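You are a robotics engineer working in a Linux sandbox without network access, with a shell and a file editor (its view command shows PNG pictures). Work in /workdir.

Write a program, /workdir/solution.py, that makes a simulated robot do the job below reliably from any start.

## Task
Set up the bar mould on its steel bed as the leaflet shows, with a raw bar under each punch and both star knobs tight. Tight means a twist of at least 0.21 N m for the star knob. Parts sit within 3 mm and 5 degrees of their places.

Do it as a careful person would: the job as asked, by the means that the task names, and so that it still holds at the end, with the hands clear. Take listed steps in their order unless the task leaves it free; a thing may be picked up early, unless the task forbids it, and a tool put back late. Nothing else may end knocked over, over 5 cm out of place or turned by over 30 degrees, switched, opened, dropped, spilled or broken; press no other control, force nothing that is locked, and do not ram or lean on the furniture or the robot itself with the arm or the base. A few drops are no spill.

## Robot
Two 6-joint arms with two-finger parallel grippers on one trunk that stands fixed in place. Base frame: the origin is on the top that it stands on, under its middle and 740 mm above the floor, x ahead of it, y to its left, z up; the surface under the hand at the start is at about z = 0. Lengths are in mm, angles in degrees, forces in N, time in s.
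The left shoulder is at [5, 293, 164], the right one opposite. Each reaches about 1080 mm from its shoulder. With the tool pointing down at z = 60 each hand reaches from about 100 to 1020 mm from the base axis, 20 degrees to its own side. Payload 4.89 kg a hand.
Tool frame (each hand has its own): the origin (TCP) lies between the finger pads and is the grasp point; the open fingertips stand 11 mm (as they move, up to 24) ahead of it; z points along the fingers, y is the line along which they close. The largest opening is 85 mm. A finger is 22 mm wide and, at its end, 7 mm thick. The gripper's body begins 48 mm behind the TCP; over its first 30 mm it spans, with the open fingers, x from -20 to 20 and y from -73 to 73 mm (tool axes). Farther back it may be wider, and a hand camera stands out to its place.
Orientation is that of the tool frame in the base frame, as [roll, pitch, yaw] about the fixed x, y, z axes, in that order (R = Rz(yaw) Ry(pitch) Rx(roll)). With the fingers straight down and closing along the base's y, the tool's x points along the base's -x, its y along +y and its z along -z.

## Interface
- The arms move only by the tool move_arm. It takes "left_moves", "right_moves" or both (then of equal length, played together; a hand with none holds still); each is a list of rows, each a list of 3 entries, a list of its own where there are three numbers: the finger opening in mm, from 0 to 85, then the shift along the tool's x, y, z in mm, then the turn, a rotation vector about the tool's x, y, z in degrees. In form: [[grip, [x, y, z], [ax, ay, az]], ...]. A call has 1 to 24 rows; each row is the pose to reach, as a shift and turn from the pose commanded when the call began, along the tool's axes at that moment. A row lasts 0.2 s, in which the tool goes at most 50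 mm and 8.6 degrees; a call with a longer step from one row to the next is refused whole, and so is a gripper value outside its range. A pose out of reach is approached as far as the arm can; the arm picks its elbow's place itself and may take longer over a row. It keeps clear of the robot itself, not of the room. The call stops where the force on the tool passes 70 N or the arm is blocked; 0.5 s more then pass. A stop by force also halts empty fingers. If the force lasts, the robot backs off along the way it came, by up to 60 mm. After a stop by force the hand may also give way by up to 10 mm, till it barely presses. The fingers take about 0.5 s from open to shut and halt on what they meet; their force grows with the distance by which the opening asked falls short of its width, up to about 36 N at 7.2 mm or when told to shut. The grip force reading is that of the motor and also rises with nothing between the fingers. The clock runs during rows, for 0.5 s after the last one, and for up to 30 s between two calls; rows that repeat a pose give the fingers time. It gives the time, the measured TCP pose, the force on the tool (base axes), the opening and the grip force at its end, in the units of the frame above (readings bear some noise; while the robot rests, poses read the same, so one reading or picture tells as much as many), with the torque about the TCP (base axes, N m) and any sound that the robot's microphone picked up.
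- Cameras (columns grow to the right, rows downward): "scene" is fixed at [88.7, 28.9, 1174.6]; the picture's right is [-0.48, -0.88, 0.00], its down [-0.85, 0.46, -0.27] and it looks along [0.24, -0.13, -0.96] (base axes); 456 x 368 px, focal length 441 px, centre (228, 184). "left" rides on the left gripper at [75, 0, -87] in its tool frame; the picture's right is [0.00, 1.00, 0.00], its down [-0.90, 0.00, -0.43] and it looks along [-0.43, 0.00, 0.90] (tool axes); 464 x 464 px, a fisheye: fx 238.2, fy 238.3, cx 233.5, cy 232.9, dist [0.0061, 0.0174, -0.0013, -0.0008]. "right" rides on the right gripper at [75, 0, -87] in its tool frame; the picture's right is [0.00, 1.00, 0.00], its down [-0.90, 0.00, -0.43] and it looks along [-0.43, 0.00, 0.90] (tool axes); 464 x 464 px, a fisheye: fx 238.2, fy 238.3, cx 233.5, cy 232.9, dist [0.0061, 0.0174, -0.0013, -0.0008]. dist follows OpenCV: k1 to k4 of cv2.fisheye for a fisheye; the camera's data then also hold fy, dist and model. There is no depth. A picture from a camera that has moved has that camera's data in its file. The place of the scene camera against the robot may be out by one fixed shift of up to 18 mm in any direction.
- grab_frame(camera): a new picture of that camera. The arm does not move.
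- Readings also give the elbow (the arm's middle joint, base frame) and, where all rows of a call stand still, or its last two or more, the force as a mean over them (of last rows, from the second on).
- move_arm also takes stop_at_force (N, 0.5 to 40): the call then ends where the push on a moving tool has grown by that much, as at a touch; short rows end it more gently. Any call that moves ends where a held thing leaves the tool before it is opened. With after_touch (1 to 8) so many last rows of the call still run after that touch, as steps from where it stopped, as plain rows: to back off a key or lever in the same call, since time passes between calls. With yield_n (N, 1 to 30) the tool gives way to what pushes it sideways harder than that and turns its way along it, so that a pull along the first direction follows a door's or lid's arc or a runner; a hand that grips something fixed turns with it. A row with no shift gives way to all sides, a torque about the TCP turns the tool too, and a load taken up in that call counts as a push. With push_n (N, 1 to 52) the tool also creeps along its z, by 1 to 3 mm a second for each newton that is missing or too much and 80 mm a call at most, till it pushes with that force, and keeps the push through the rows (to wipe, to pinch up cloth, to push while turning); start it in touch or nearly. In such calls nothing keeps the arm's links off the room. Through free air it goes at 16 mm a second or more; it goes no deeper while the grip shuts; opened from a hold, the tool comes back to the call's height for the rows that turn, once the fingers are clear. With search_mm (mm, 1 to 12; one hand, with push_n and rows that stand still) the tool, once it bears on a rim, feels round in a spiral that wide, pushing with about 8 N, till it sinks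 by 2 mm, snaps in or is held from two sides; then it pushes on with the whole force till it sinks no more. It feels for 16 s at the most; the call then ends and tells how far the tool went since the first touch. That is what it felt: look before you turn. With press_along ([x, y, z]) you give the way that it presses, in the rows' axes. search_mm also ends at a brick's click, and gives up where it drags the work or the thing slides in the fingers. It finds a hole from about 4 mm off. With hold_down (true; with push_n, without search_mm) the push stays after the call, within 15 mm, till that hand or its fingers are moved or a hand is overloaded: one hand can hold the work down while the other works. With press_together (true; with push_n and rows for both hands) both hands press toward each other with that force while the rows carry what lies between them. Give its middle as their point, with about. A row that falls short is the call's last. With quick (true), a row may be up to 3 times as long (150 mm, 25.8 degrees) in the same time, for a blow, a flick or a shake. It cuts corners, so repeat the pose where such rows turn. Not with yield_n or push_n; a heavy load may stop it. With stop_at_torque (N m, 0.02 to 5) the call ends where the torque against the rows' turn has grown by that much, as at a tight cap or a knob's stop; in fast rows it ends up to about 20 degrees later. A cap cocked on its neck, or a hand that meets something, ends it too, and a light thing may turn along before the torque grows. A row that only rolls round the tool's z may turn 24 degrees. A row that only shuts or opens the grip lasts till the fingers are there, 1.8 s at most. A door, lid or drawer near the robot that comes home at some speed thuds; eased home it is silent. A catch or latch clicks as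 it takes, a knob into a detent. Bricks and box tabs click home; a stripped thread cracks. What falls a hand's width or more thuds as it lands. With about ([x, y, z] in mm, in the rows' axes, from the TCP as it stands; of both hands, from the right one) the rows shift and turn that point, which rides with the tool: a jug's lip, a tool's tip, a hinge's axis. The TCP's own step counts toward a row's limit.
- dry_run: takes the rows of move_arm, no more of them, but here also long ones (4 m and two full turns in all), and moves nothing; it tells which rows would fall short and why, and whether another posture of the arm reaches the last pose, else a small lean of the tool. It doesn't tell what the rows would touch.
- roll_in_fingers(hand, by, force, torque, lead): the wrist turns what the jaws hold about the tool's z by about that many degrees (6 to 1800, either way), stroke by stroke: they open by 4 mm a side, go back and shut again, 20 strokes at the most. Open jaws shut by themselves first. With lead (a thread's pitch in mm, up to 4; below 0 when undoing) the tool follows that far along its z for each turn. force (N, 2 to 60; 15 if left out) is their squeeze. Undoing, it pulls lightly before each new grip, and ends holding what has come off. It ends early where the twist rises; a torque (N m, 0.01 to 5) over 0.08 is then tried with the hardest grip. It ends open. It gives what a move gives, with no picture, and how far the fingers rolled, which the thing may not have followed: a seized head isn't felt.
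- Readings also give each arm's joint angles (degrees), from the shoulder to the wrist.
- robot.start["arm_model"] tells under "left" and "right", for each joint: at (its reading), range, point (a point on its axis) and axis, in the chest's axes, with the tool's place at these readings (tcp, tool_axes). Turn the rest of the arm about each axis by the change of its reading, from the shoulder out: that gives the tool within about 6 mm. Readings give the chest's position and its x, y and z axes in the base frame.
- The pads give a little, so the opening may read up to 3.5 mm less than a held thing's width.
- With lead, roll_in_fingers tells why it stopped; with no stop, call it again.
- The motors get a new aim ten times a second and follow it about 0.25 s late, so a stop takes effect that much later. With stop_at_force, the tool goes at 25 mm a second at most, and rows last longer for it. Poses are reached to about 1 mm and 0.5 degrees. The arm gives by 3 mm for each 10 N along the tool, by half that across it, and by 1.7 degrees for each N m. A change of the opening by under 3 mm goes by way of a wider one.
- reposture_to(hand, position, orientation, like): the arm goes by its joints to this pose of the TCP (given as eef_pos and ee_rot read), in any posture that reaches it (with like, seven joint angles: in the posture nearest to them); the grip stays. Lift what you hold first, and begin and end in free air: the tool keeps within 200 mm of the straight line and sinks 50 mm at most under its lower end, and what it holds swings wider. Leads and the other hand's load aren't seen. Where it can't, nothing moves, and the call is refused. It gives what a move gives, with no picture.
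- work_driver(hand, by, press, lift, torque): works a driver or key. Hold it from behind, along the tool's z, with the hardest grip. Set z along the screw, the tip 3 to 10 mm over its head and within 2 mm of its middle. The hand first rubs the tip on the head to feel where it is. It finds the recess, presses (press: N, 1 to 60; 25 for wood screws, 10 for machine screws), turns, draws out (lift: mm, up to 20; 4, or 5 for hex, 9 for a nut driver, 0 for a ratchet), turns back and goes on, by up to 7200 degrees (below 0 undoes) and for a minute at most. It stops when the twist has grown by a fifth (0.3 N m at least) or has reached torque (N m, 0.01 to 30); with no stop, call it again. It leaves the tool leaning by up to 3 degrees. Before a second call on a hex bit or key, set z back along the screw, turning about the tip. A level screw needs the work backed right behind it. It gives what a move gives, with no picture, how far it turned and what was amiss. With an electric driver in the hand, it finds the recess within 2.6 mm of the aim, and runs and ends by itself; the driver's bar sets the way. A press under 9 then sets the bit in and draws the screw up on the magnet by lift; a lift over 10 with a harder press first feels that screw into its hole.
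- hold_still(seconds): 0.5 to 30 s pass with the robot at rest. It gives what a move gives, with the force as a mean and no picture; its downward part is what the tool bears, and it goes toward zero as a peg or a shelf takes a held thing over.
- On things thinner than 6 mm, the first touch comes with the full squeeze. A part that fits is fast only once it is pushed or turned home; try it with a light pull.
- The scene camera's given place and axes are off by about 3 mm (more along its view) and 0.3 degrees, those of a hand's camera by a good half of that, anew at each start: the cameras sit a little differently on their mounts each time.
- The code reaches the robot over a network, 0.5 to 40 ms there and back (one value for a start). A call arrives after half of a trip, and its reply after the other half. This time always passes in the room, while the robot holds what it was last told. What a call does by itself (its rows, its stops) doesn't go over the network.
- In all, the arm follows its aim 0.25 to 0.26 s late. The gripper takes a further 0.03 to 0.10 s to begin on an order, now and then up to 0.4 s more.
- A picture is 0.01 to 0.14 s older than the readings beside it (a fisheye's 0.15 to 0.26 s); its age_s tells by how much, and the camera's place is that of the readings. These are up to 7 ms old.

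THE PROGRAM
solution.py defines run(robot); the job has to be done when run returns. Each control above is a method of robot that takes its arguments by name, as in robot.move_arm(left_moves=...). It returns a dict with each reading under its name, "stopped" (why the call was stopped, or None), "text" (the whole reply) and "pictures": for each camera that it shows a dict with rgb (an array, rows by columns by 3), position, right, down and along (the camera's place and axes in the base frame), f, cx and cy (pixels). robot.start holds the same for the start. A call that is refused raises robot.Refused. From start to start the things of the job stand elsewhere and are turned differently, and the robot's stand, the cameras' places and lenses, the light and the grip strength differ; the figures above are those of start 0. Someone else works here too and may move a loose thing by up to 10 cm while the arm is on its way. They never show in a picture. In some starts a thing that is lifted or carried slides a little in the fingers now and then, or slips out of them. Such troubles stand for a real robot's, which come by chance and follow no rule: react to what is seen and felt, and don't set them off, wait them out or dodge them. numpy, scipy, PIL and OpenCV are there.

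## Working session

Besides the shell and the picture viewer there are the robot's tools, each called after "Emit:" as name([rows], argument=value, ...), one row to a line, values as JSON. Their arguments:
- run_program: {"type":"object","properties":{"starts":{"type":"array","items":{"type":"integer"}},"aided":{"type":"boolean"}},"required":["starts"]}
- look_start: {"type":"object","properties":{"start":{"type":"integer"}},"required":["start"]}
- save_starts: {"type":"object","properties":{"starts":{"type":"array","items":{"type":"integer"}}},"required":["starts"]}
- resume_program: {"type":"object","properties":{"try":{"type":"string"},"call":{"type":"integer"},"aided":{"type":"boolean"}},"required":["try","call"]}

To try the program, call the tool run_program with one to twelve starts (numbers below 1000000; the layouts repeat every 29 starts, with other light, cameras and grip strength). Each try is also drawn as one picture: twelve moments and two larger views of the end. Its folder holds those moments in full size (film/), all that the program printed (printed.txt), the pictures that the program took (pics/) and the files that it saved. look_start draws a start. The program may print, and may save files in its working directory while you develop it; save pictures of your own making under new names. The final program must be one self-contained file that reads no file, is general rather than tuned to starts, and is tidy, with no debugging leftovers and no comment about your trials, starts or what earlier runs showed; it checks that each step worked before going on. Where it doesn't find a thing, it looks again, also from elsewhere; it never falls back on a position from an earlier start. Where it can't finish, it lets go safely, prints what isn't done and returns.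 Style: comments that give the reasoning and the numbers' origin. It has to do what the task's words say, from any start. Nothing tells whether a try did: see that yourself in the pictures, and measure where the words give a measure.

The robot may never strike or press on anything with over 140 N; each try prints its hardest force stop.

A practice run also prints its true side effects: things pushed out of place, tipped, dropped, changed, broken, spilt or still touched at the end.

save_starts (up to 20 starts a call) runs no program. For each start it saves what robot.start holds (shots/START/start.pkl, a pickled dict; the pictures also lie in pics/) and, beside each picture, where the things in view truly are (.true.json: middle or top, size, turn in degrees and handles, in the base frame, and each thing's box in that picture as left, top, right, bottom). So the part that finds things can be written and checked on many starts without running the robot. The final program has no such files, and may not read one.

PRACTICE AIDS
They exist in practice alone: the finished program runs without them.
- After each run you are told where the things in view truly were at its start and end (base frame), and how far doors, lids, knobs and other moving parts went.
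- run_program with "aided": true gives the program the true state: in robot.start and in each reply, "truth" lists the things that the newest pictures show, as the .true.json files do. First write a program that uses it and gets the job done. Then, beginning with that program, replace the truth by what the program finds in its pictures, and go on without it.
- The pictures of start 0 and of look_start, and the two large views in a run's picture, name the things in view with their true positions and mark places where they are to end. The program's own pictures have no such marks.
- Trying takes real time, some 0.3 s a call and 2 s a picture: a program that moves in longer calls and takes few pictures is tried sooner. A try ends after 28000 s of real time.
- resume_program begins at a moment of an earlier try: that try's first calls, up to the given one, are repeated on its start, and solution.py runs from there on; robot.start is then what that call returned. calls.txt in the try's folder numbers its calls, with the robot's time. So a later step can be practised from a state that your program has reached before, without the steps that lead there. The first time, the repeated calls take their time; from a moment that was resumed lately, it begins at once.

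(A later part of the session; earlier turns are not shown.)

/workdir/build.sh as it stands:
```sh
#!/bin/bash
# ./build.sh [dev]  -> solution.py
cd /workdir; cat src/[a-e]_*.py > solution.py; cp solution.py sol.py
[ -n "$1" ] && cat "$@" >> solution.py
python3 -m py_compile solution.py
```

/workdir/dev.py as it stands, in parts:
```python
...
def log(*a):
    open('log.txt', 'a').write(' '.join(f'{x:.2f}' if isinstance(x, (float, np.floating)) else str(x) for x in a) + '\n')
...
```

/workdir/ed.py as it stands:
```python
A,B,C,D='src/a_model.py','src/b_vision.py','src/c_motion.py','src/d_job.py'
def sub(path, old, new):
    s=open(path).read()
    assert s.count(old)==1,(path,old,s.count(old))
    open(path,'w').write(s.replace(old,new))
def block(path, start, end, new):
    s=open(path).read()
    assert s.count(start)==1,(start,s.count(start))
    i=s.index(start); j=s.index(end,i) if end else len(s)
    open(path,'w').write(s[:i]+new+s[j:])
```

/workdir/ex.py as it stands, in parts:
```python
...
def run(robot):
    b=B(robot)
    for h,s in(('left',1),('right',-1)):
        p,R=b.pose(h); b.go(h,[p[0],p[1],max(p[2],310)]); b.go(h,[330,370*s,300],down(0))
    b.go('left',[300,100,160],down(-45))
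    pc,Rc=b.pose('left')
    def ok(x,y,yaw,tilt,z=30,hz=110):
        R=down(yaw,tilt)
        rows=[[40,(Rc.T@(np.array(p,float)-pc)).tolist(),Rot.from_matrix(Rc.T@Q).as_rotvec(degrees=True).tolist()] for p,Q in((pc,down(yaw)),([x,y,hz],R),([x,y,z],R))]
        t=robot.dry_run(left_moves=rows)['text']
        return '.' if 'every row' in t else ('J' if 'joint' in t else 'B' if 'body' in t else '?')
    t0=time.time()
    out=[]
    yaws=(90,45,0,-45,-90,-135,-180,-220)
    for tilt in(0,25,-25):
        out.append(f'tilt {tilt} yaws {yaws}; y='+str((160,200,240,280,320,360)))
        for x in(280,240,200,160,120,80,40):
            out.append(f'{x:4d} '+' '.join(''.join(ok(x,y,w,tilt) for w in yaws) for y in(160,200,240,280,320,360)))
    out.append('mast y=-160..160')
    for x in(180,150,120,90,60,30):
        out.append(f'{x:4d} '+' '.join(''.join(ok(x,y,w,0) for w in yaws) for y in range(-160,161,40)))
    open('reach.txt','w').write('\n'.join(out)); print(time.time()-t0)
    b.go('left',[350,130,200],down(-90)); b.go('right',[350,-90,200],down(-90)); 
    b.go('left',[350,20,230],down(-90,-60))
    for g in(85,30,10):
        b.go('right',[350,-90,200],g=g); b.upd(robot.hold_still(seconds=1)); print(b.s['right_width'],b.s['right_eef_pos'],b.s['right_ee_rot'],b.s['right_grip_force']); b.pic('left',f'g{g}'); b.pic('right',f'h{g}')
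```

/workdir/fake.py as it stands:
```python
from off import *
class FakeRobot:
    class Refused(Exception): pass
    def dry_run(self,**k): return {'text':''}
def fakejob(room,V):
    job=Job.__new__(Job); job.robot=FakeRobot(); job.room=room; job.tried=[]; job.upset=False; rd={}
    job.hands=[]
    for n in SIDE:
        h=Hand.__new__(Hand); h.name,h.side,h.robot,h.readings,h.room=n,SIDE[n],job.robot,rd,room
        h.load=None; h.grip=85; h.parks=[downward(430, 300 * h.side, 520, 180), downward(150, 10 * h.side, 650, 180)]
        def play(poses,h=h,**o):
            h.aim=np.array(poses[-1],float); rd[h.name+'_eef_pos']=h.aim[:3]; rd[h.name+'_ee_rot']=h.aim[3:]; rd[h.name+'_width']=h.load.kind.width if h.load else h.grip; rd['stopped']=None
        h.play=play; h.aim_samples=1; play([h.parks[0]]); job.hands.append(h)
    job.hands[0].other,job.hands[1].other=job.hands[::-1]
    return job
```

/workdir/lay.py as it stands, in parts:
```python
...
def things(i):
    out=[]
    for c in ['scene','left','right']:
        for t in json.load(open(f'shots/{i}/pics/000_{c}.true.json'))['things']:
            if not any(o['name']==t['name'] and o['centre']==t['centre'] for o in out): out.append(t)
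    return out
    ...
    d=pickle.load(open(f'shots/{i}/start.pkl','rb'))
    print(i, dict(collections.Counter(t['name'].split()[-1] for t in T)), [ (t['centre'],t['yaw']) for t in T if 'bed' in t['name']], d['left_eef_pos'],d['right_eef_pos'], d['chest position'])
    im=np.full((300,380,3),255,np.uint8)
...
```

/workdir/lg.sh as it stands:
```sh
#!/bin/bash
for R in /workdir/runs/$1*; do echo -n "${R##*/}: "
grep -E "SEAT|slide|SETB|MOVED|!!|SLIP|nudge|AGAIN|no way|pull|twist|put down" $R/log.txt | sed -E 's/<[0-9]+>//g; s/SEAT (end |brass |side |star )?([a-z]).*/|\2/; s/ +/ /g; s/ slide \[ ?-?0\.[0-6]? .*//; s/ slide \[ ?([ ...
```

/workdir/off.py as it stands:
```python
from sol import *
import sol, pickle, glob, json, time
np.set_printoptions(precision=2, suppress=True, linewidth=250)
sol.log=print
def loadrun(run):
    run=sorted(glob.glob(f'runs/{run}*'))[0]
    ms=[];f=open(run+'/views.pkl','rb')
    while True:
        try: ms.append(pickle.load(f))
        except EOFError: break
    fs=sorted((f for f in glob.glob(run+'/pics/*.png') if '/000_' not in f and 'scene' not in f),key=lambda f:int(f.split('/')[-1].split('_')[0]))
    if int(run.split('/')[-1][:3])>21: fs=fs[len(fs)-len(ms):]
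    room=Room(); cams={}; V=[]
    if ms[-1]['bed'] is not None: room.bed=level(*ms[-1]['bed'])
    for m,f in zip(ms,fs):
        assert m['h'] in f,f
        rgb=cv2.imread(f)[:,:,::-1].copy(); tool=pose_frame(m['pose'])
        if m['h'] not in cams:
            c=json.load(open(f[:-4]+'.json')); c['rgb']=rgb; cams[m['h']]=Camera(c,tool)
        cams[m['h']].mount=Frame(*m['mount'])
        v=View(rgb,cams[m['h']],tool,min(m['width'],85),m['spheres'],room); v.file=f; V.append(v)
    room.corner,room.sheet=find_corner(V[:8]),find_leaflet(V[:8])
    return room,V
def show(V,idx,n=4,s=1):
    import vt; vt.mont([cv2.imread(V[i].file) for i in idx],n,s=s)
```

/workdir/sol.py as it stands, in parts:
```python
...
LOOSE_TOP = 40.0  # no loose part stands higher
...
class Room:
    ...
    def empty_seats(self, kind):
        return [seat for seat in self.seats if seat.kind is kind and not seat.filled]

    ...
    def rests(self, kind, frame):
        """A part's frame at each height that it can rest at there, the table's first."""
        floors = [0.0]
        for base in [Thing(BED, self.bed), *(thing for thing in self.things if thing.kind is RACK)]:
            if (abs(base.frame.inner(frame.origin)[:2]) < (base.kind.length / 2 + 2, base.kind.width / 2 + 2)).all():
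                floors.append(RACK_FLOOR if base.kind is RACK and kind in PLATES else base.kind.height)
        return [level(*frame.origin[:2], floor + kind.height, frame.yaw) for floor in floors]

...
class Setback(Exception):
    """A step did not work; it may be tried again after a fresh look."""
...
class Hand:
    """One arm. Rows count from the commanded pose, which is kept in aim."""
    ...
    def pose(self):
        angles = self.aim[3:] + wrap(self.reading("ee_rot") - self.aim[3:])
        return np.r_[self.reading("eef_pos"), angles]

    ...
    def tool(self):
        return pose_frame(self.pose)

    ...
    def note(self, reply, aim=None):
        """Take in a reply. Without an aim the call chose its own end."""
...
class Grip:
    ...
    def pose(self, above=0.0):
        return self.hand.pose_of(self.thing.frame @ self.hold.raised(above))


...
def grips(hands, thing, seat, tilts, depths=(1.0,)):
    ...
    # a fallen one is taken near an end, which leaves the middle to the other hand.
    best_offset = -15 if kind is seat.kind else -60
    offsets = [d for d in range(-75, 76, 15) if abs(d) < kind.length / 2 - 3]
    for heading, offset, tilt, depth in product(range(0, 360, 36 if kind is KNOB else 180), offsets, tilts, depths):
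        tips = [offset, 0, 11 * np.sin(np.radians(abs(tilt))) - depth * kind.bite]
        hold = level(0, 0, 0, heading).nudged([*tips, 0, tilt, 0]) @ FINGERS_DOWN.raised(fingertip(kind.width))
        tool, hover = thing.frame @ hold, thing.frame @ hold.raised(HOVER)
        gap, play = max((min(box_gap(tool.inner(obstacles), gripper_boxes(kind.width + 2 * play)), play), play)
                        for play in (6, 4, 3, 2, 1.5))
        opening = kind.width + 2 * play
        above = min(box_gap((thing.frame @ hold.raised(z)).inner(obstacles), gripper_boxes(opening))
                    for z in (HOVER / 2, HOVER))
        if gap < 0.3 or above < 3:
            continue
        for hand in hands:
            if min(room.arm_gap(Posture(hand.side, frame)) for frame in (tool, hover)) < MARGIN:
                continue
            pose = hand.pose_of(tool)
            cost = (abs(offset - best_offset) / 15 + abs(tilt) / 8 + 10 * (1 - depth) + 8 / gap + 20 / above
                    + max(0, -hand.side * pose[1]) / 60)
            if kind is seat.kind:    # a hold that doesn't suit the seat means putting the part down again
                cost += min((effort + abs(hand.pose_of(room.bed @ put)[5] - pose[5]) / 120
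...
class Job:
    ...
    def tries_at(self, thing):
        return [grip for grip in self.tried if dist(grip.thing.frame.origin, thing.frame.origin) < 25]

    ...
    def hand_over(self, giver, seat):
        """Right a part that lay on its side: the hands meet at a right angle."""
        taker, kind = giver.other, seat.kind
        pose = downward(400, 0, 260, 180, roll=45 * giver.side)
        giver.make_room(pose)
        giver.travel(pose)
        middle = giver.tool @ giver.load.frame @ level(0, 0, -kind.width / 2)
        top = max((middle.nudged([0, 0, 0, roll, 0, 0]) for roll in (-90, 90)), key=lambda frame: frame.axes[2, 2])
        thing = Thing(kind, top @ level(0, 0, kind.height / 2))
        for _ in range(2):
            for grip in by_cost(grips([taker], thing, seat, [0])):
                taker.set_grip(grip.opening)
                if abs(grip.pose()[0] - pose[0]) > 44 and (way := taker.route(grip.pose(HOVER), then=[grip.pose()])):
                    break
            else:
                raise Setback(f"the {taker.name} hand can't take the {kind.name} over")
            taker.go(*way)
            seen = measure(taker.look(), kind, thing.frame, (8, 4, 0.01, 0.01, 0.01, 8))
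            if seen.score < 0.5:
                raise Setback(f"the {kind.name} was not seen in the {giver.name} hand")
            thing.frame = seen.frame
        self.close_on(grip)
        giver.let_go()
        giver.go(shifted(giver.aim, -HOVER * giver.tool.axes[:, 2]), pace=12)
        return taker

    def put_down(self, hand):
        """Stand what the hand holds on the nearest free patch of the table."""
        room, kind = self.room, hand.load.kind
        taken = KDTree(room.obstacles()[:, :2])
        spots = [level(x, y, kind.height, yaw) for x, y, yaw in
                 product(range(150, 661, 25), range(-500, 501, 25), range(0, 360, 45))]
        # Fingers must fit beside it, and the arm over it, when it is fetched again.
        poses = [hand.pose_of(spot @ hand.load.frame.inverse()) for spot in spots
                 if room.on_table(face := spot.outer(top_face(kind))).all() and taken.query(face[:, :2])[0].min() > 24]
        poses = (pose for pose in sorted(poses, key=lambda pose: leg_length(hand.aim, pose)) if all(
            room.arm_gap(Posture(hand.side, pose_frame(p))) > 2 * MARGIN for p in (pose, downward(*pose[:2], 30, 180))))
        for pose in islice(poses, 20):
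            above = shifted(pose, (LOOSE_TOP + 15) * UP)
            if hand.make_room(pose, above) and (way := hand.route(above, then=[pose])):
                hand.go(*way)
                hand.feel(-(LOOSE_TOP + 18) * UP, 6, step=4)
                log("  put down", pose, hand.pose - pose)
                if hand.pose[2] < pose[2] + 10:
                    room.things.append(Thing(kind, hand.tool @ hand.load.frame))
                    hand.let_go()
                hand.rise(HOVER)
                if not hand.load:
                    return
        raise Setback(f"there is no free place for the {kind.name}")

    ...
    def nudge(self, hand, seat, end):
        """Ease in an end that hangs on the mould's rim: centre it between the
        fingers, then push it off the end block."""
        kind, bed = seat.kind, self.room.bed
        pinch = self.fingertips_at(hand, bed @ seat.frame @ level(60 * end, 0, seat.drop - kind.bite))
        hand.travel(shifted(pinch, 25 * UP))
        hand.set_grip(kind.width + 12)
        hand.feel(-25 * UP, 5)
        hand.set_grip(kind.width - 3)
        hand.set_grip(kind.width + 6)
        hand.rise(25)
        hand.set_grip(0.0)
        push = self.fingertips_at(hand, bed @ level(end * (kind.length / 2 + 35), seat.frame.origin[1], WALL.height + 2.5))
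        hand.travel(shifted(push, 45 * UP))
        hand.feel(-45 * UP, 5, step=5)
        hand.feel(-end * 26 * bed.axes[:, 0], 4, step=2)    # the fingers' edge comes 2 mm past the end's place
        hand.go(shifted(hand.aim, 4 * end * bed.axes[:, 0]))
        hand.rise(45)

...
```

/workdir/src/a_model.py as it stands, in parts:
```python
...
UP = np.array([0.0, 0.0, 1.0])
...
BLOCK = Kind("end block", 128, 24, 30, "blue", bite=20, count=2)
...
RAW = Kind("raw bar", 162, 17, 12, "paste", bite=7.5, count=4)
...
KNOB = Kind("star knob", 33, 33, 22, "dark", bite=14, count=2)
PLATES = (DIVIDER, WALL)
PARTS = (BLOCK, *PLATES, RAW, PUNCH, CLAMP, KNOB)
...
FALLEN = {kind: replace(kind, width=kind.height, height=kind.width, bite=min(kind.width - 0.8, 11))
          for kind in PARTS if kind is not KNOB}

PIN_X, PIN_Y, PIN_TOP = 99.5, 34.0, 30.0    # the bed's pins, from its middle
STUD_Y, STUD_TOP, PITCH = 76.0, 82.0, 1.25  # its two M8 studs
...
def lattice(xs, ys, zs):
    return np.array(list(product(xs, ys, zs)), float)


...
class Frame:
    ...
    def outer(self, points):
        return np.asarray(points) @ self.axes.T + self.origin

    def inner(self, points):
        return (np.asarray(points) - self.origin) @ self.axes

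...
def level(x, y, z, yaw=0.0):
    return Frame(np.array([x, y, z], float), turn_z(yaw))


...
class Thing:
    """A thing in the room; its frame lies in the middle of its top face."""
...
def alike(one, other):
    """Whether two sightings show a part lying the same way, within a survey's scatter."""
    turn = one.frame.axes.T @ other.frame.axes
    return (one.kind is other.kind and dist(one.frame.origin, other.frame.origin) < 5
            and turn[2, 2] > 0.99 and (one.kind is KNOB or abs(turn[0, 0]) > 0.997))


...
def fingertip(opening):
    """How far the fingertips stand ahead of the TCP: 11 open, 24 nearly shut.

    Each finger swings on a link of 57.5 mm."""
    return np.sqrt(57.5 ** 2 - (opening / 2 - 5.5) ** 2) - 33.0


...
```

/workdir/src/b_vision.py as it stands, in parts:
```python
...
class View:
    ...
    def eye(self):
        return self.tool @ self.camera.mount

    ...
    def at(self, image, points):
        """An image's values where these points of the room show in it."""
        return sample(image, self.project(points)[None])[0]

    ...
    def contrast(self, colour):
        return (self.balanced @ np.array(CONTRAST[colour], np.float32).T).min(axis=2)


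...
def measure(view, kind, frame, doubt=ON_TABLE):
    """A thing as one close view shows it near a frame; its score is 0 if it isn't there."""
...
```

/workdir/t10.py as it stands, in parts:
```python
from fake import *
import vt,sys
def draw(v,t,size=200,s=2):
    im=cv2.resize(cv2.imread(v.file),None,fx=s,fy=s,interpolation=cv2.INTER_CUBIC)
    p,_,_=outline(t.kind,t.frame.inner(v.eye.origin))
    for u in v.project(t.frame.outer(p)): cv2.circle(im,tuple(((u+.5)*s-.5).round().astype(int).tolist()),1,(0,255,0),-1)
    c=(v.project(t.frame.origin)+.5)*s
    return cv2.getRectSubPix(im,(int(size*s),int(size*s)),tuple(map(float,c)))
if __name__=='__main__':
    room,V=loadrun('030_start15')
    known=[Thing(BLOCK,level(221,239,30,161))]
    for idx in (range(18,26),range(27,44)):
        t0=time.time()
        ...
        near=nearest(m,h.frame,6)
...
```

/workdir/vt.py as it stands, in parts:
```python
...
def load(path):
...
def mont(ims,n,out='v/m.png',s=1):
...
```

View /workdir/v/m.png

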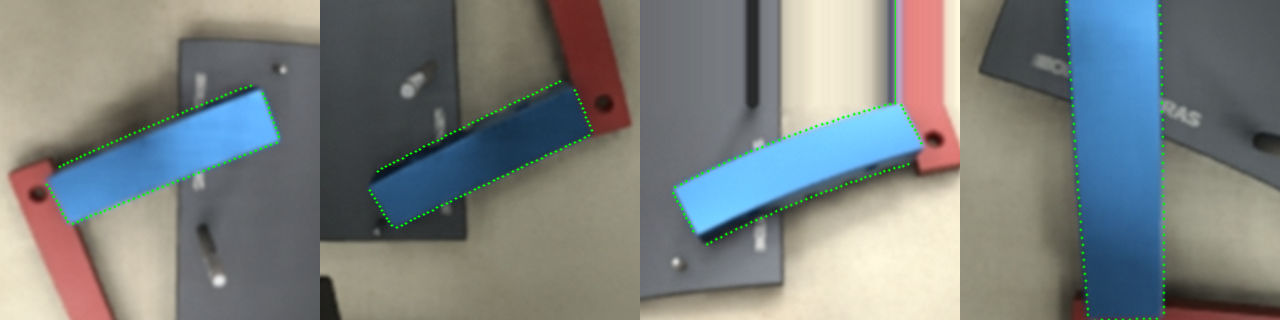

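```bash
cd /workdir && ./build.sh dev.py && wc -l src/*.py && ls runs | tail -3 && sed -n '/^class Job/,/def ends_in_hand/p' src/d_job.py | sed -n '60,260p'
```

```text
  234 src/a_model.py
  518 src/b_vision.py
  362 src/c_motion.py
  627 src/d_job.py
 1741 total
030_start28
030_start31
030_start39
        # A bed that was moved meanwhile fits with two of its four sides at best.
        self.calibrated = len(close) > 3 and agreement(close, BED, room.bed) > 0.65
        if not self.calibrated:
            raise Setback("the views of the bed don't agree")
        return views

    def survey(self, setbacks):
        """Take stock from above; after more than one setback, from other places too."""
        if self.room.bed:
            self.free_hands()
            self.park()
        shift = 15.0 * (setbacks % 3)
        if self.calibrated:
            views = [view for hand in self.hands for view in self.sweep(hand, shift)]
            if setbacks > 1:
                views += [view for hand in self.hands for view in self.peer(hand)]
        else:
            views = self.first_survey(shift)
        self.take_stock(views)

    def take_stock(self, views):
        """List the loose parts. One that has moved may lie anyhow, and gets a closer look."""
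        room, before = self.room, self.room.things
        room.things = search(views, RACK, RACK.height, room.area, least=0.3)[:1]
        for kind in PARTS:
            if wanted := len(room.empty_seats(kind)):
                found = [thing for thing in find_parts(views, kind, room)
                         if (abs(room.bed.inner(thing.frame.origin)[:2]) > (BED.length / 2, BED.width / 2)).any()]
                log("stock", kind.name, [(*t.frame.origin.astype(int).tolist(), round(t.frame.yaw), round(float(t.score), 2)) for t in found])
                found.sort(key=lambda thing: 0.15 * len(self.tries_at(thing)) - thing.score)
                room.things += found[:wanted]
        for kind in PARTS:
            self.find_strays(views, kind, [thing for thing in room.loose(kind)
                                           if not before or any(alike(thing, old) for old in before)])

    def find_strays(self, views, kind, unmoved):
        """Look for a kind's other loose parts in what the known ones leave free of the views."""
        room, found = self.room, []
        for _ in range(len(room.empty_seats(kind)) - len(unmoved)):
            known = unmoved + found + room.fitted(kind)
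            masked = [view.without(known) for view in views]
            if kind is KNOB or (hint := find_stray(masked, kind, room)) is None:
                break
            close = [view.without(known) for view in self.look_round(hint.frame)]
            thing = locate(nearest(masked + close, hint.frame, 6), kind, hint.frame)
            if thing.score < 0.3:
                break
            thing.astray = not alike(thing, Thing(thing.kind, room.rests(thing.kind, thing.frame)[-1]))
            log("  FOUND", thing.kind.width, thing.frame.origin.round(), thing.astray)
            found.append(thing)
        if found:
            room.things = [thing for thing in room.things if thing.kind.name != kind.name] + unmoved + found

    def look_round(self, frame):
        """Close views of a place from four sides."""
        hand, views = max(self.hands, key=lambda hand: hand.side * frame.origin[1]), []
        for x, y in ((50, 70), (-50, 70), (-50, -70), (50, -70)):
            eye = level(*frame.origin[:2], 150, frame.yaw).outer([x, y, 0])
            poses = (hand.pose_of(level(*eye, heading) @ level(-75, 0, 0) @ FINGERS_DOWN) for heading in (180, 90, 270, 0))
            if way := next(filter(None, map(hand.route, poses)), None):
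                hand.go(*way)
                views.append(hand.look())
        hand.travel(hand.parks[0])
        return views

    def tries_at(self, thing):
        return [grip for grip in self.tried if dist(grip.thing.frame.origin, thing.frame.origin) < 25]

    def sight(self, hand, thing, kind):
        """Measure afresh, from where the hand is, how and where a part lies."""
        view = hand.look()
        if thing.astray and coverage(view, thing.kind, thing.frame) > 0.5:
            return    # one view can only confirm what several have shown
        seen = max((measure(view, shape, frame) for shape in shapes(kind) for frame in self.room.rests(shape, thing.frame)),
                   key=lambda seen: seen.score + 0.1 * (seen.kind is thing.kind))
        if seen.score < 0.6:
            raise Setback(f"the {kind.name} is not where it was seen")
        thing.kind, thing.frame = seen.kind, seen.frame

    def watch_bed(self, hand, heading):
        """Look down on the bed, which is loose and may have moved; gives the view."""
        room = self.room
        for _ in range(3):
            pose = self.over_bed(hand, heading)
            pose = self.over_bed(hand, heading - 25 * np.fix(Posture(hand.side, pose_frame(pose)).twist / 160))
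            hand.make_room(pose, hand.aim)
            hand.travel(pose)
            view = hand.look()
            frame, good = fit([view], BED, room.bed, (2, 2, 0.01, 0.01, 0.01, 2), (6, 3, 2))
            log("  bed", room.bed.inner(frame.origin), frame.yaw - room.bed.yaw, good)
            if np.nanmean([*good[1::2], 0.5]) > 0.55 and np.nanmax([*good[::2], 0]) > 0.4:
                x, y, _ = room.bed.inner(frame.origin)
                change = np.array([x, y, 0, wrap(frame.yaw - room.bed.yaw)])
                slight = (abs(change) < (1, 1, 1, 0.5)).all()    # as likely to be noise as to be real
                room.bed = room.bed @ level(*change * (0.5 if slight else 1))
                return view
            self.find_bed(hand)
        raise Setback("the bed was not seen")

    def find_bed(self, hand):
        """Find the bed again after it was moved."""
        log("  BED MOVED")
        hand.go(at_least(hand.aim, 150))
        hand.make_room(downward(380, 0, 280, 180))
        hand.travel(downward(380, 0, 280, 180))
        beds = search([hand.look()], BED, BED.height, self.room.area, least=0.3, cell=3)
        if not beds:
            raise Setback("the bed was not seen")
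        x, y, z = beds[0].frame.origin
        self.room.bed = level(x, y, z, self.room.bed.yaw + wrap(beds[0].frame.yaw - self.room.bed.yaw, 180))
        self.room.bed, _ = fit(self.circle_bed(hand), BED, self.room.bed)

    # ---- taking and giving

    def approach(self, things, seat, near=None):
        """Bring a hand over one of the things, ready for the best grip that it can reach.

        Gives the grip, and whether it is so like the one called near that the hand stayed."""
        def change(grip):
            return 3 * (grip.hand is not near.hand) + leg_length(grip.pose(HOVER), near.hand.aim) / 100 if near else 0

        def repetition(grip):    # what has failed is better tried another way
            return sum(1 + 5 * (leg_length(old.pose(), grip.pose()) < 40) for old in self.tries_at(grip.thing))

        candidates = []
        for tilts, depths, limit in (([0], [1], 15), ((-15, 15, -30, 30), [1], 30), ((0, -20, 20, -40), (0.7, 0.4), np.inf)):
            candidates += [replace(grip, cost=grip.cost + change(grip) + repetition(grip))
                           for thing in things for grip in grips(self.hands, thing, seat, tilts, depths)]
            for grip in by_cost(grip for grip in candidates if grip.cost < limit)[:25]:
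                hand, hover = grip.hand, grip.pose(HOVER)
                grip.cost = np.inf
                if hand.make_room(hover, grip.pose()):
                    hand.set_grip(grip.opening)
                    if way := hand.route(hover, then=[grip.pose()]):
                        if near and change(grip) < 0.6:
                            return grip, True
                        hand.go(*way)
                        return grip, False
        raise Setback(f"no {seat.kind.name} was found within reach")

    def take(self, seat):
        """Pick up a part for this seat; gives the hand that holds it."""
        things = self.room.loose(seat.kind)
        strays = [thing for thing in things if thing.astray]    # these are in the way of others
        grip, _ = self.approach(strays or things, seat)
        try:
            for _ in range(4):    # the close look can show that another grip is needed
                self.sight(grip.hand, grip.thing, seat.kind)
                grip, ready = self.approach([grip.thing], seat, near=grip)
                if ready:
                    self.close_on(grip)
                    self.room.things.remove(grip.thing)
                    grip.hand.go(shifted(grip.hand.aim, HOVER * UP), pace=12)
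                    return grip.hand
            raise Setback(f"no steady grip was found on the {seat.kind.name}")
        finally:
            self.tried.append(grip)

    def close_on(self, grip):
        hand, thing, kind = grip.hand, grip.thing, grip.thing.kind
        log("  grip", hand.name, grip.hold.origin, grip.pose(), grip.opening, hand.readings["clock"])
        clear = kind.bite + 4 + max(LOOSE_TOP - thing.frame.origin[2], 0)
        hand.line_up(grip.pose(clear))
        lowest = grip.pose(-2 if kind.height < 10 else 0)    # a flat plate is gripped right on its ground
        if hand.feel(lowest[:3] - grip.pose(clear)[:3], 7, step=5) and hand.pose[2] > grip.pose()[2] + 2.5 + 2 * thing.astray:
            raise Setback(f"the fingers met something beside the {kind.name}")
        if kind is KNOB:    # it is going to turn about the TCP
            hand.line_up(grip.pose())
        hand.set_grip(kind.width - 4.5 if kind.name == RAW.name else 0.0)    # paste gets half the squeeze
        log("  closed", hand.width, hand.reading("grip_force"), hand.pose - grip.pose())
        # The pads centre the part and turn it their way; along them it stays where it lay.
        place = thing.frame.inner(hand.tool.origin)
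        place -= grip.hold.axes[:, 1] * (grip.hold.axes[:, 1] @ place)
        if kind is RAW and hand.width < RAW.height + 1.5:
            kind, place = FALLEN[RAW], place - (RAW.width - RAW.height) * UP
        # One that keeps being missed is taken as it comes, to be gripped again in the open.
        load = hand.load = Thing(kind, Frame(place, grip.hold.axes).inverse(),
                                 astray=thing.astray or len(self.tries_at(thing)) > 1)
        load.ends = self.ends_in_hand(hand, hand.look())
        log("  held", load.ends)
        if not hand.holds or abs(load.ends[0]) > (12 if load.astray else 4):
            hand.load = None
            raise Setback(f"the fingers missed the {kind.name}")

    def ends_in_hand(self, hand, view):
```

```bash
cd /workdir && python3 - <<'EOF'
from ed import *
sub(D,'''                                           if not before or any(alike(thing, old) for old in before)])
''','''                                           if any(alike(thing, old) for old in before or room.things)
                                           and not self.tries_at(thing)])
''')
sub(D,'''            found.append(thing)
        if found:
''','''            for seat in room.empty_seats(kind):    # it may have fallen into place
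                if alike(thing, Thing(kind, room.bed @ seat.frame)):
                    seat.filled = True
                    break
            else:
                found.append(thing)
        if found:
''')
sub(D,'''        if kind is RAW and hand.width < RAW.height + 1.5:
            kind, place = FALLEN[RAW], place - (RAW.width - RAW.height) * UP
''','''        if (kind is RAW or thing.astray) and abs(hand.width + 1 - kind.height) < abs(hand.width + 1 - kind.width):
            kind, place = TOPPLED[kind], place - (kind.width - kind.height) * UP
''')
sub(A,'''          for kind in PARTS if kind is not KNOB}
''','''          for kind in PARTS if kind is not KNOB}
TOPPLED = FALLEN | {fallen: kind for kind, fallen in FALLEN.items()}
''')
sub(D,'''                        for play in (6, 4, 3, 2, 1.5))''','''                        for play in (9 if thing.astray else 6, 4, 3, 2, 1.5))''')
sub(D,'''        if gap < 0.3 or above < 3:
''','''        lowest = tool.outer(lattice((-11, 11), (-opening / 2 - 7, opening / 2 + 7), [fingertip(opening)]))[:, 2].min()
        if min(gap, lowest) < 0.3 or above < 3:
''')
sub(D,'''-(LOOSE_TOP + 18) * UP, 6, step=4)''','''-(LOOSE_TOP + 23) * UP, 6, step=4)''')
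sub(D,'''hand.pose[2] < pose[2] + 10:
                    room.things.append(Thing(kind, hand.tool @ hand.load.frame))''','''hand.pose[2] < pose[2] + 12:
                    room.things.append(Thing(kind, room.rests(kind, hand.tool @ hand.load.frame)[0]))''')
EOF
./build.sh dev.py; cat > t11.py <<'EOF'
from off import *
import re,sys
sol.log=lambda *a:None
for run in sys.argv[1:]:
    room,V=loadrun(run); t=open(f'runs/{run}/log.txt').read(); out=[]
    for n,name,o,yaw in re.findall(r'<(\d+)>  sight ([a-z ]+) \[([^\]]+)\] (\S+)',t):
        kind=[k for k in PARTS if k.name==name][0]; o=np.array(o.split(),float)
        if kind in PLATES:
            m=[measure(V[int(n)],kind,level(*o[:2],z,float(yaw))) for z in (30,38)]
            out.append(f'{name[-7:-5]}:{max(x.score for x in m):.2f}'); continue
        m=measure(V[int(n)],kind,level(*o,float(yaw))@level(2,1,0,1))
        d=dist(m.frame.origin,o)
        if d>.3 or m.score<.8: out.append(f'[{n} {name} d={d:.1f} s={m.score:.2f} {m.frame.origin[:2].round(1)}]')
    print(run,*out)
EOF
python3 t11.py 030_start31 030_start13 030_start19 030_start26 030_start24 030_start28 030_start39 030_start20 2>&1 | cut -c1-900
```

```text
030_start31 [21 end block d=9.8 s=1.00 [ 42.4 275.9]] [31 end block d=1.1 s=1.00 [ 41.8 284.9]] [52 end block d=10.2 s=1.00 [ 42.1 276.3]] [73 end block d=1.1 s=0.97 [ 41.5 284.3]] [94 end block d=10.5 s=1.00 [ 41.6 276.6]] [115 end block d=1.0 s=0.97 [ 41.1 284.5]]
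030_start13 [21 end block d=1.3 s=0.71 [167.  365.1]] di:1.00 di:1.00 di:1.00 de:0.72 de:0.88 [120 punch d=0.7 s=1.00 [ 618.7 -245.7]]
030_start19 di:1.00 di:0.99 di:1.00 de:0.93 de:0.88
030_start26
030_start24 di:1.00 di:1.00 di:1.00 de:1.00 de:0.91 [101 star knob d=0.0 s=0.78 [301.8 205.9]]
030_start28 di:1.00 di:1.00 di:1.00 de:0.97 de:0.97
030_start39 di:1.00 di:1.00 di:1.00 de:1.00 de:0.97
030_start20 di:1.00 di:0.96 di:1.00 di:1.00 de:0.97 de:0.94
```

```bash
cd /workdir && grep "stock end" runs/030_start13/log.txt | cut -c1-200; python3 - <<'EOF'
from t10 import *
ims=[]
room,V=loadrun('030_start31')
for n in (31,73):
    for y in (274,277,280):
        m=measure(V[n],BLOCK,level(41,y,30,90))
v=V[31]; pts=level(42,277,30,90).outer(lattice((64+np.arange(-6,24,1.5))*np.sign(level(42,277,30,90).inner(v.eye.origin)[0]),[0],[0])); print(v.at(v.contrast('blue'),pts))
ims.append(draw(V[31],Thing(BLOCK,level(42,277,30,90.5)),180))
room,V=loadrun('030_start13')
for y in (352,355,358): m=measure(V[21],BLOCK,level(167,y,30,87))
v=V[21]; pts=level(167,355,30,87).outer(lattice((64+np.arange(-6,24,1.5))*np.sign(level(167,355,30,87).inner(v.eye.origin)[0]),[0],[0])); print(v.at(v.contrast('blue'),pts))
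ims.append(draw(V[21],Thing(BLOCK,level(167,355,30,87)),180))
vt.mont(ims,2)
EOF
```

```text
stock end block [(290, 388, 30, 82, 0.58), (164, 356, 29, 87, 0.56)]
<23><24><25><26><27><28><29><30>stock end block [(164, 356, 29, 88, 0.45)]
<35><36><37><38><39><40><41><42><43><44><45><46><47><48><49><50><51><52><53><54>stock end block [(178, 58, 30, 89, 0.61)]
  sight end block [ 41.9  275.89  30.  ] 90.41224027470425 [nan  1.  1.  1.] 0.95 0.6700207668878679
  sight end block [ 41.95 275.92  30.  ] 90.35356425545777 [nan  1.  1.  1.] 0.95 0.6657104039654504
  sight end block [ 41.95 275.94  30.  ] 90.35733658538405 [nan  1.  1.  1.] 0.95 0.6675449497665373
  sight end block [ 41.63 275.77  30.  ] 90.2466896158756 [nan  1.  1.  1.] 0.95 0.6376859349019448
  sight end block [ 41.65 275.84  30.  ] 90.21962678945053 [nan  1.  1.  1.] 0.95 0.6453844675947209
  sight end block [ 41.65 275.84  30.  ] 90.22341536918023 [nan  1.  1.  1.] 0.95 0.6496287963072578
[ 0.48  0.49  0.51  0.54  0.52  0.24  0.21  0.19  0.16  0.07  0.01  0.01  0.    0.   -0.   -0.    0.   -0.01 -0.01 -0.01]
  sight end block [166.36 355.43  30.  ] 86.58500426356298 [1. 1. 1. 1.] 0.96875 0.8684515687588983
  sight end block [166.36 355.45  30.  ] 86.5885815187943 [1. 1. 1. 1.] 0.96875 0.8688982362381436
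  sight end block [166.36 355.45  30.  ] 86.58785793127718 [1. 1. 1. 1.] 0.96875 0.8686422688974843
[0.51 0.53 0.57 0.47 0.26 0.21 0.2  0.18 0.14 0.07 0.02 0.01 0.01 0.01 0.01 0.01 0.   0.   0.   0.  ]
```

View /workdir/v/m.png

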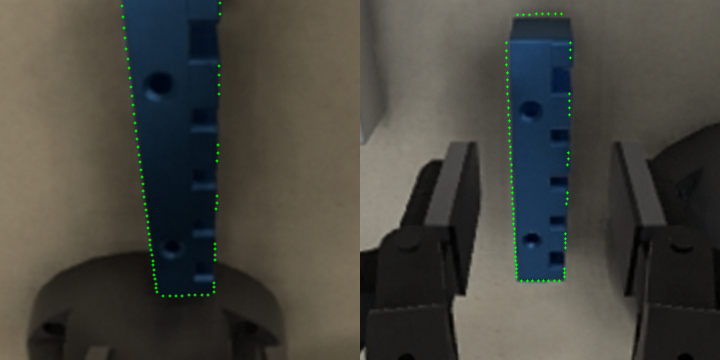

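```bash
cd /workdir && cat > mkdrop.py <<'EOF'
"""python3 mkdrop.py start:seat,seat,..  -> drop.py (development hook: lets go of parts on the way)"""
import sys,pickle,random
plan={}
for a in sys.argv[2:]:
    s,seats=a.split(':'); st=pickle.load(open(f'shots/{s}/start.pkl','rb')); r=random.Random(a+sys.argv[1])
    plan[(round(st['left_eef_pos'][0]),round(st['left_eef_pos'][1]),round(st['right_eef_pos'][0]),round(st['right_eef_pos'][1]))]={
        int(k.split('@')[0]):(int(k.split('@')[1]) if '@' in k else round(r.uniform(25,75) if r.random()<.3 else r.uniform(90,330))) for k in seats.split(',')}
open('drop.py','w').write(f'''
PLAN={plan!r}
_fill=Job.fill
def _fl(self,seat):
    st=self.robot.start; key=min(PLAN,key=lambda k:dist(k,[*st['left_eef_pos'][:2],*st['right_eef_pos'][:2]])); plan=PLAN[key]
    i=self.room.seats.index(seat)
    if self.hands[0].readings['clock']>2700 or (not plan and seat.kind is not getattr(self,'lastkind',None)):
        log('SEAT QUIT',self.hands[0].readings['clock']); raise Quit()
    self.lastkind=seat.kind
    if i in plan: Hand.togo=[plan[i],lambda:plan.pop(i)]
    _fill(self,seat)
Job.fill=_fl
Hand.togo=None
class Quit(Exception): pass
_pl2=Hand.play
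def _p3(self,poses,**o):
    if Hand.togo and self.load and not o:
        d=np.cumsum([dist(a[:3],b[:3]) for a,b in zip([self.aim,*poses],poses)])
        if d[-1]>=Hand.togo[0]:
            k=max(int(np.argmax(d>=Hand.togo[0])),0); poses=list(poses[:k+2]); poses+=[poses[-1]]*2
            rows=self.rows(poses); self.grip=self.load.kind.width+8
            for r in rows[self.name+'_moves'][k:]: r[0]=self.grip
            log('   SLIP forced',poses[k][:3].round()); Hand.togo[1](); Hand.togo=None
            self.note(self.robot.move_arm(**rows),poses[-1])
            raise Setback('forced drop')
        Hand.togo[0]-=d[-1]
    return _pl2(self,poses,**o)
Hand.play=_p3
_run=run
def run(robot):
    try: _run(robot)
    except Quit: pass
''')
print(plan)
EOF
sed -i 's/pull|twist|put down"/pull|twist|put down|FOUND|HANDOVER"/; s/s\/twist (\[0-9\]+)\\.00 \/t\\1:\//s\/twist \/t\//' lg.sh
python3 - <<'EOF'
from ed import *
sub(D,'''        taker, kind = giver.other, seat.kind
''','''        log("  HANDOVER")
        taker, kind = giver.other, seat.kind
''')
sub(D,'''        kind, bed = seat.kind, self.room.bed
        pinch''','''        log("  nudge", end)
        kind, bed = seat.kind, self.room.bed
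        pinch''')
EOF
python3 mkdrop.py a 14:0,1 16:2,3,5 17:7,8,10 22:4,5,6 && ./build.sh dev.py drop.py
```

```text
{(553, 92, 610, -513): {0: 150, 1: 311}, (523, 204, 633, -267): {2: 232, 3: 36, 5: 214}, (545, 132, 647, -425): {7: 238, 8: 243, 10: 255}, (539, 156, 582, -383): {4: 232, 5: 103, 6: 247}}
```

Emit:
run_program(starts=[14,16,17,22])

```text
start 14: the program ran to its end; ended at 550 s after 349 calls; force stops 0; side effects: none; picture: runs/031_start14/film.png
truly, at the start (base frame, mm): steel mould bed middle [435.0, -44.0, 41.0], turned -104.0 degrees; slotted end block middle [218.0, 220.0, 15.0], turned 84.0 degrees; slotted end block middle [181.0, 104.0, 15.0], turned 129.0 degrees; brass divider middle [349.0, 210.0, 23.0], turned -90.0 degrees; brass divider middle [387.0, 210.0, 23.0], turned -90.0 degrees; brass divider middle [425.0, 210.0, 23.0], turned -90.0 degrees; thick side wall middle [463.0, 210.0, 23.0], turned -90.0 degrees; thick side wall middle [585.0, 303.0, 15.0], turned -91.0 degrees; raw paste bar middle [210.0, -270.0, 6.0], turned -90.0 degrees; wooden punch middle [416.0, -343.0, 16.0], turned -83.0 degrees; raw paste bar middle [264.0, -278.0, 6.0], turned -97.0 degrees; wooden punch middle [602.0, -379.0, 16.0], turned -7.0 degrees; raw paste bar middle [94.0, -256.0, 6.0], turned -59.0 degrees; wooden punch middle [477.0, -318.0, 16.0], turned -92.0 degrees; raw paste bar middle [356.0, -352.0, 6.0], turned -98.0 degrees; wooden punch middle [308.0, -310.0, 16.0], turned 89.0 degrees
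truly, at the end (base frame, mm): steel mould bed middle [435.0, -44.0, 41.0], turned -104.0 degrees; slotted end block middle [412.0, -137.0, 29.0], turned -104.0 degrees; slotted end block middle [457.0, 48.0, 29.0], turned 76.0 degrees; brass divider middle [349.0, 210.0, 23.0], turned -90.0 degrees; brass divider middle [387.0, 210.0, 23.0], turned -90.0 degrees; brass divider middle [425.0, 210.0, 23.0], turned -90.0 degrees; thick side wall middle [463.0, 210.0, 23.0], turned -90.0 degrees; thick side wall middle [585.0, 303.0, 15.0], turned -91.0 degrees; raw paste bar middle [210.0, -270.0, 6.0], turned -90.0 degrees; wooden punch middle [416.0, -343.0, 16.0], turned -83.0 degrees; raw paste bar middle [264.0, -278.0, 6.0], turned -97.0 degrees; wooden punch middle [602.0, -379.0, 16.0], turned -7.0 degrees; raw paste bar middle [94.0, -256.0, 6.0], turned -59.0 degrees; wooden punch middle [477.0, -318.0, 16.0], turned -92.0 degrees; raw paste bar middle [356.0, -352.0, 6.0], turned -98.0 degrees; wooden punch middle [308.0, -310.0, 16.0], turned 89.0 degrees
Setback: forced drop
Setback: the end block was not seen in the right hand
Setback: forced drop

start 16: the program ran to its end; ended at 698 s after 464 calls; force stops 0; side effects: none; picture: runs/031_start16/film.png
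truly, at the start (base frame, mm): steel mould bed middle [426.0, 70.0, 41.0], turned -93.0 degrees; slotted end block middle [272.0, 204.0, 15.0], turned -162.0 degrees; slotted end block middle [271.0, 419.0, 15.0], turned -179.0 degrees; brass divider middle [339.0, 301.0, 23.0], turned -91.0 degrees; brass divider middle [377.0, 300.0, 23.0], turned -91.0 degrees; brass divider middle [415.0, 299.0, 23.0], turned -91.0 degrees; thick side wall middle [453.0, 298.0, 23.0], turned -91.0 degrees; thick side wall middle [491.0, 297.0, 23.0], turned -91.0 degrees; raw paste bar middle [136.0, -261.0, 6.0], turned -33.0 degrees; wooden punch middle [398.0, -193.0, 16.0], turned -96.0 degrees; raw paste bar middle [114.0, -96.0, 6.0], turned 94.0 degrees; wooden punch middle [443.0, -205.0, 16.0], turned -90.0 degrees; raw paste bar middle [278.0, -260.0, 6.0], turned 111.0 degrees; wooden punch middle [504.0, -253.0, 16.0], turned 96.0 degrees; raw paste bar middle [352.0, -180.0, 6.0], turned -88.0 degrees; wooden punch middle [631.0, -203.0, 16.0], turned -11.0 degrees
truly, at the end (base frame, mm): steel mould bed middle [430.0, 69.0, 41.0], turned -95.0 degrees; slotted end block middle [437.0, 164.0, 29.0], turned 85.0 degrees; slotted end block middle [423.0, -25.0, 29.0], turned -95.0 degrees; brass divider middle [332.0, 179.0, 13.0], turned -96.0 degrees; brass divider middle [379.0, 300.0, 23.0], turned -91.0 degrees; brass divider middle [417.0, 300.0, 23.0], turned -91.0 degrees; thick side wall middle [455.0, 299.0, 23.0], turned -91.0 degrees; thick side wall middle [493.0, 298.0, 23.0], turned -91.0 degrees; raw paste bar middle [136.0, -261.0, 6.0], turned -33.0 degrees; wooden punch middle [398.0, -193.0, 16.0], turned -96.0 degrees; raw paste bar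 middle [114.0, -96.0, 6.0], turned 94.0 degrees; wooden punch middle [443.0, -205.0, 16.0], turned -90.0 degrees; raw paste bar middle [278.0, -260.0, 6.0], turned 111.0 degrees; wooden punch middle [504.0, -253.0, 16.0], turned 96.0 degrees; raw paste bar middle [352.0, -180.0, 6.0], turned -88.0 degrees; wooden punch middle [631.0, -203.0, 16.0], turned -11.0 degrees
Setback: forced drop
Setback: the fingers missed the brass divider
Setback: the left arm was held up (out of reach)
Setback: the fingers missed the brass divider
Setback: the left arm was held up (out of reach)
Setback: the fingers missed the brass divider
Setback: the fingers missed the brass divider
Setback: the left arm was held up (out of reach)
Not done: fitting brass divider, brass divider, brass divider, side wall, side wall, raw bar, raw bar, raw bar, raw bar, punch, punch, punch, punch, clamp bar, star knob, star knob
Not done: tightening the star knobs.

start 17: the program ran to its end; ended at 1016 s after 750 calls; force stops 0; side effects: none; picture: runs/031_start17/film.png
truly, at the start (base frame, mm): steel mould bed middle [377.0, 6.0, 41.0], turned 107.0 degrees; slotted end block middle [159.0, 314.0, 15.0], turned -10.0 degrees; slotted end block middle [163.0, 160.0, 15.0], turned 131.0 degrees; brass divider middle [319.0, 265.0, 23.0], turned -82.0 degrees; brass divider middle [356.0, 270.0, 23.0], turned -82.0 degrees; brass divider middle [394.0, 275.0, 23.0], turned -82.0 degrees; thick side wall middle [432.0, 280.0, 23.0], turned -82.0 degrees; thick side wall middle [469.0, 286.0, 23.0], turned -82.0 degrees; raw paste bar middle [44.0, -221.0, 6.0], turned 82.0 degrees; wooden punch middle [345.0, -255.0, 16.0], turned -90.0 degrees; raw paste bar middle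 [147.0, -11.0, 6.0], turned -62.0 degrees; wooden punch middle [393.0, -278.0, 16.0], turned -100.0 degrees; raw paste bar middle [231.0, -215.0, 6.0], turned -91.0 degrees; wooden punch middle [455.0, -292.0, 16.0], turned -93.0 degrees; raw paste bar middle [272.0, -255.0, 6.0], turned 92.0 degrees; wooden punch middle [612.0, -329.0, 16.0], turned -32.0 degrees
truly, at the end (base frame, mm): steel mould bed middle [377.0, 6.0, 41.0], turned 107.0 degrees; slotted end block middle [405.0, -85.0, 29.0], turned -73.0 degrees; slotted end block middle [349.0, 97.0, 29.0], turned 107.0 degrees; brass divider middle [399.0, 12.0, 29.0], turned -73.0 degrees; brass divider middle [377.0, 7.0, 29.0], turned -73.0 degrees; brass divider middle [356.0, -1.0, 29.0], turned -73.0 degrees; thick side wall middle [332.0, -7.0, 29.0], turned -73.0 degrees; thick side wall middle [422.0, 20.0, 29.0], turned -73.0 degrees; raw paste bar middle [345.0, -4.0, 20.0], turned 108.0 degrees; wooden punch middle [345.0, -255.0, 16.0], turned -90.0 degrees; raw paste bar middle [387.0, 11.0, 20.0], turned -73.0 degrees; wooden punch middle [393.0, -278.0, 16.0], turned -100.0 degrees; raw paste bar middle [409.0, 17.0, 20.0], turned -72.0 degrees; wooden punch middle [455.0, -292.0, 16.0], turned -93.0 degrees; raw paste bar middle [367.0, 3.0, 20.0], turned 107.0 degrees; wooden punch middle [612.0, -329.0, 16.0], turned -32.0 degrees
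Setback: the end block did not go in
Setback: forced drop
Setback: forced drop
Setback: the fingers missed the raw bar
Setback: forced drop

start 22: the program ran to its end; ended at 809 s after 566 calls; force stops 0; side effects: none; picture: runs/031_start22/film.png
truly, at the start (base frame, mm): steel mould bed middle [435.0, -34.0, 41.0], turned 100.0 degrees; slotted end block middle [226.0, 74.0, 15.0], turned 3.0 degrees; slotted end block middle [232.0, 233.0, 15.0], turned 0.0 degrees; brass divider middle [312.0, 218.0, 23.0], turned -93.0 degrees; brass divider middle [350.0, 216.0, 23.0], turned -93.0 degrees; brass divider middle [388.0, 214.0, 23.0], turned -93.0 degrees; thick side wall middle [82.0, 166.0, 15.0], turned -41.0 degrees; thick side wall middle [464.0, 209.0, 23.0], turned -93.0 degrees; raw paste bar middle [78.0, -93.0, 6.0], turned 92.0 degrees; wooden punch middle [394.0, -281.0, 16.0], turned -93.0 degrees; raw paste bar middle [204.0, -291.0, 6.0], turned 80.0 degrees; wooden punch middle [445.0, -310.0, 16.0], turned -85.0 degrees; raw paste bar middle [265.0, -311.0, 6.0], turned -98.0 degrees; wooden punch middle [503.0, -268.0, 16.0], turned -92.0 degrees; raw paste bar middle [345.0, -329.0, 6.0], turned -82.0 degrees; wooden punch middle [539.0, -305.0, 16.0], turned -90.0 degrees
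truly, at the end (base frame, mm): steel mould bed middle [435.0, -34.0, 41.0], turned 100.0 degrees; slotted end block middle [419.0, 60.0, 29.0], turned 100.0 degrees; slotted end block middle [451.0, -128.0, 29.0], turned -80.0 degrees; brass divider middle [413.0, -37.0, 29.0], turned -80.0 degrees; brass divider middle [457.0, -30.0, 29.0], turned -80.0 degrees; brass divider middle [435.0, -33.0, 29.0], turned -80.0 degrees; thick side wall middle [482.0, -27.0, 29.0], turned -80.0 degrees; thick side wall middle [388.0, -41.0, 29.0], turned 100.0 degrees; raw paste bar middle [78.0, -93.0, 6.0], turned 92.0 degrees; wooden punch middle [394.0, -281.0, 16.0], turned -93.0 degrees; raw paste bar middle [204.0, -291.0, 6.0], turned 80.0 degrees; wooden punch middle [445.0, -310.0, 16.0], turned -85.0 degrees; raw paste bar middle [265.0, -311.0, 6.0], turned -98.0 degrees; wooden punch middle [503.0, -268.0, 16.0], turned -92.0 degrees; raw paste bar middle [345.0, -329.0, 6.0], turned -82.0 degrees; wooden punch middle [539.0, -305.0, 16.0], turned -90.0 degrees
Setback: forced drop
Setback: forced drop
Setback: forced drop
Setback: the side wall slid in the fingers
```

```bash
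cd /workdir && ./lg.sh 031 | cut -c1-1200
```

```text
031_start14: |b SLIP forced [265. 71. 122.]SETBACK forced drop FOUND 30 [227. 94. 24.] False|b HANDOVER ! end block was not seen in the right hand putdown FOUND 30 [225. 150. 23.] False|b HANDOVER|b SLIP forced [373. 48. 141.] !! 434.60 ['heard: thud']SETBACK forced drop FOUND 24 [342. 57. 38.] True|b putdown|dSEAT QUIT 549.90
031_start16: |b|b|d SLIP forced [394. 120. 146.]SETBACK forced drop FOUND 30 [334. 178. 21.] True|d ! fingers missed the brass divider ! left arm was held up (out of reach) FOUND 30 [322. 180. 15.] True|d ! fingers missed the brass divider ! left arm was held up (out of reach) FOUND 30 [325. 180. 15.] True|d ! fingers missed the brass divider FOUND 30 [328. 179. 16.] True|d ! fingers missed the brass divider ! left arm was held up (out of reach)SEAT DONE 698.10 537
031_start17: |b|b ! end block did not go in putdown|b|d|d|d|w|w|r SLIP forced [315. -29. 141.]SETBACK forced drop FOUND 17 [270. -9. 19.] True|r putdown|r SLIP forced [ 347. -116. 140.]SETBACK forced drop FOUND 17 [ 312. -133. 21.] True|r ! fingers missed the raw bar FOUND 17 [ 310. -132. 20.] True|r putdown|r|r SLIP forced [227. -46. 135.] !! 899.00 ['heard: thud']SETBACK forced drop FOUND 17 [ 185. -132. 11.] True|r putdown|pSEAT QUIT 1015.60
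031_start22: |b|b 2.4|d|d|d SLIP forced [385. 47. 144.]SETBACK forced drop FOUND 4 [368. 116. 66.] True|d putdown|w SLIP forced [460. 146. 128.]SETBACK forced drop FOUND 30 [493. 185. 8.] False|w|w HANDOVER SLIP forced [420. 28. 224.] !! 515.10 ['heard: thud']SETBACK forced drop FOUND 30 [330. 4. 21.] True|w putdown HANDOVER 4.4 ! side wall slid in the fingers putdown|w|rSEAT QUIT 809.30
```

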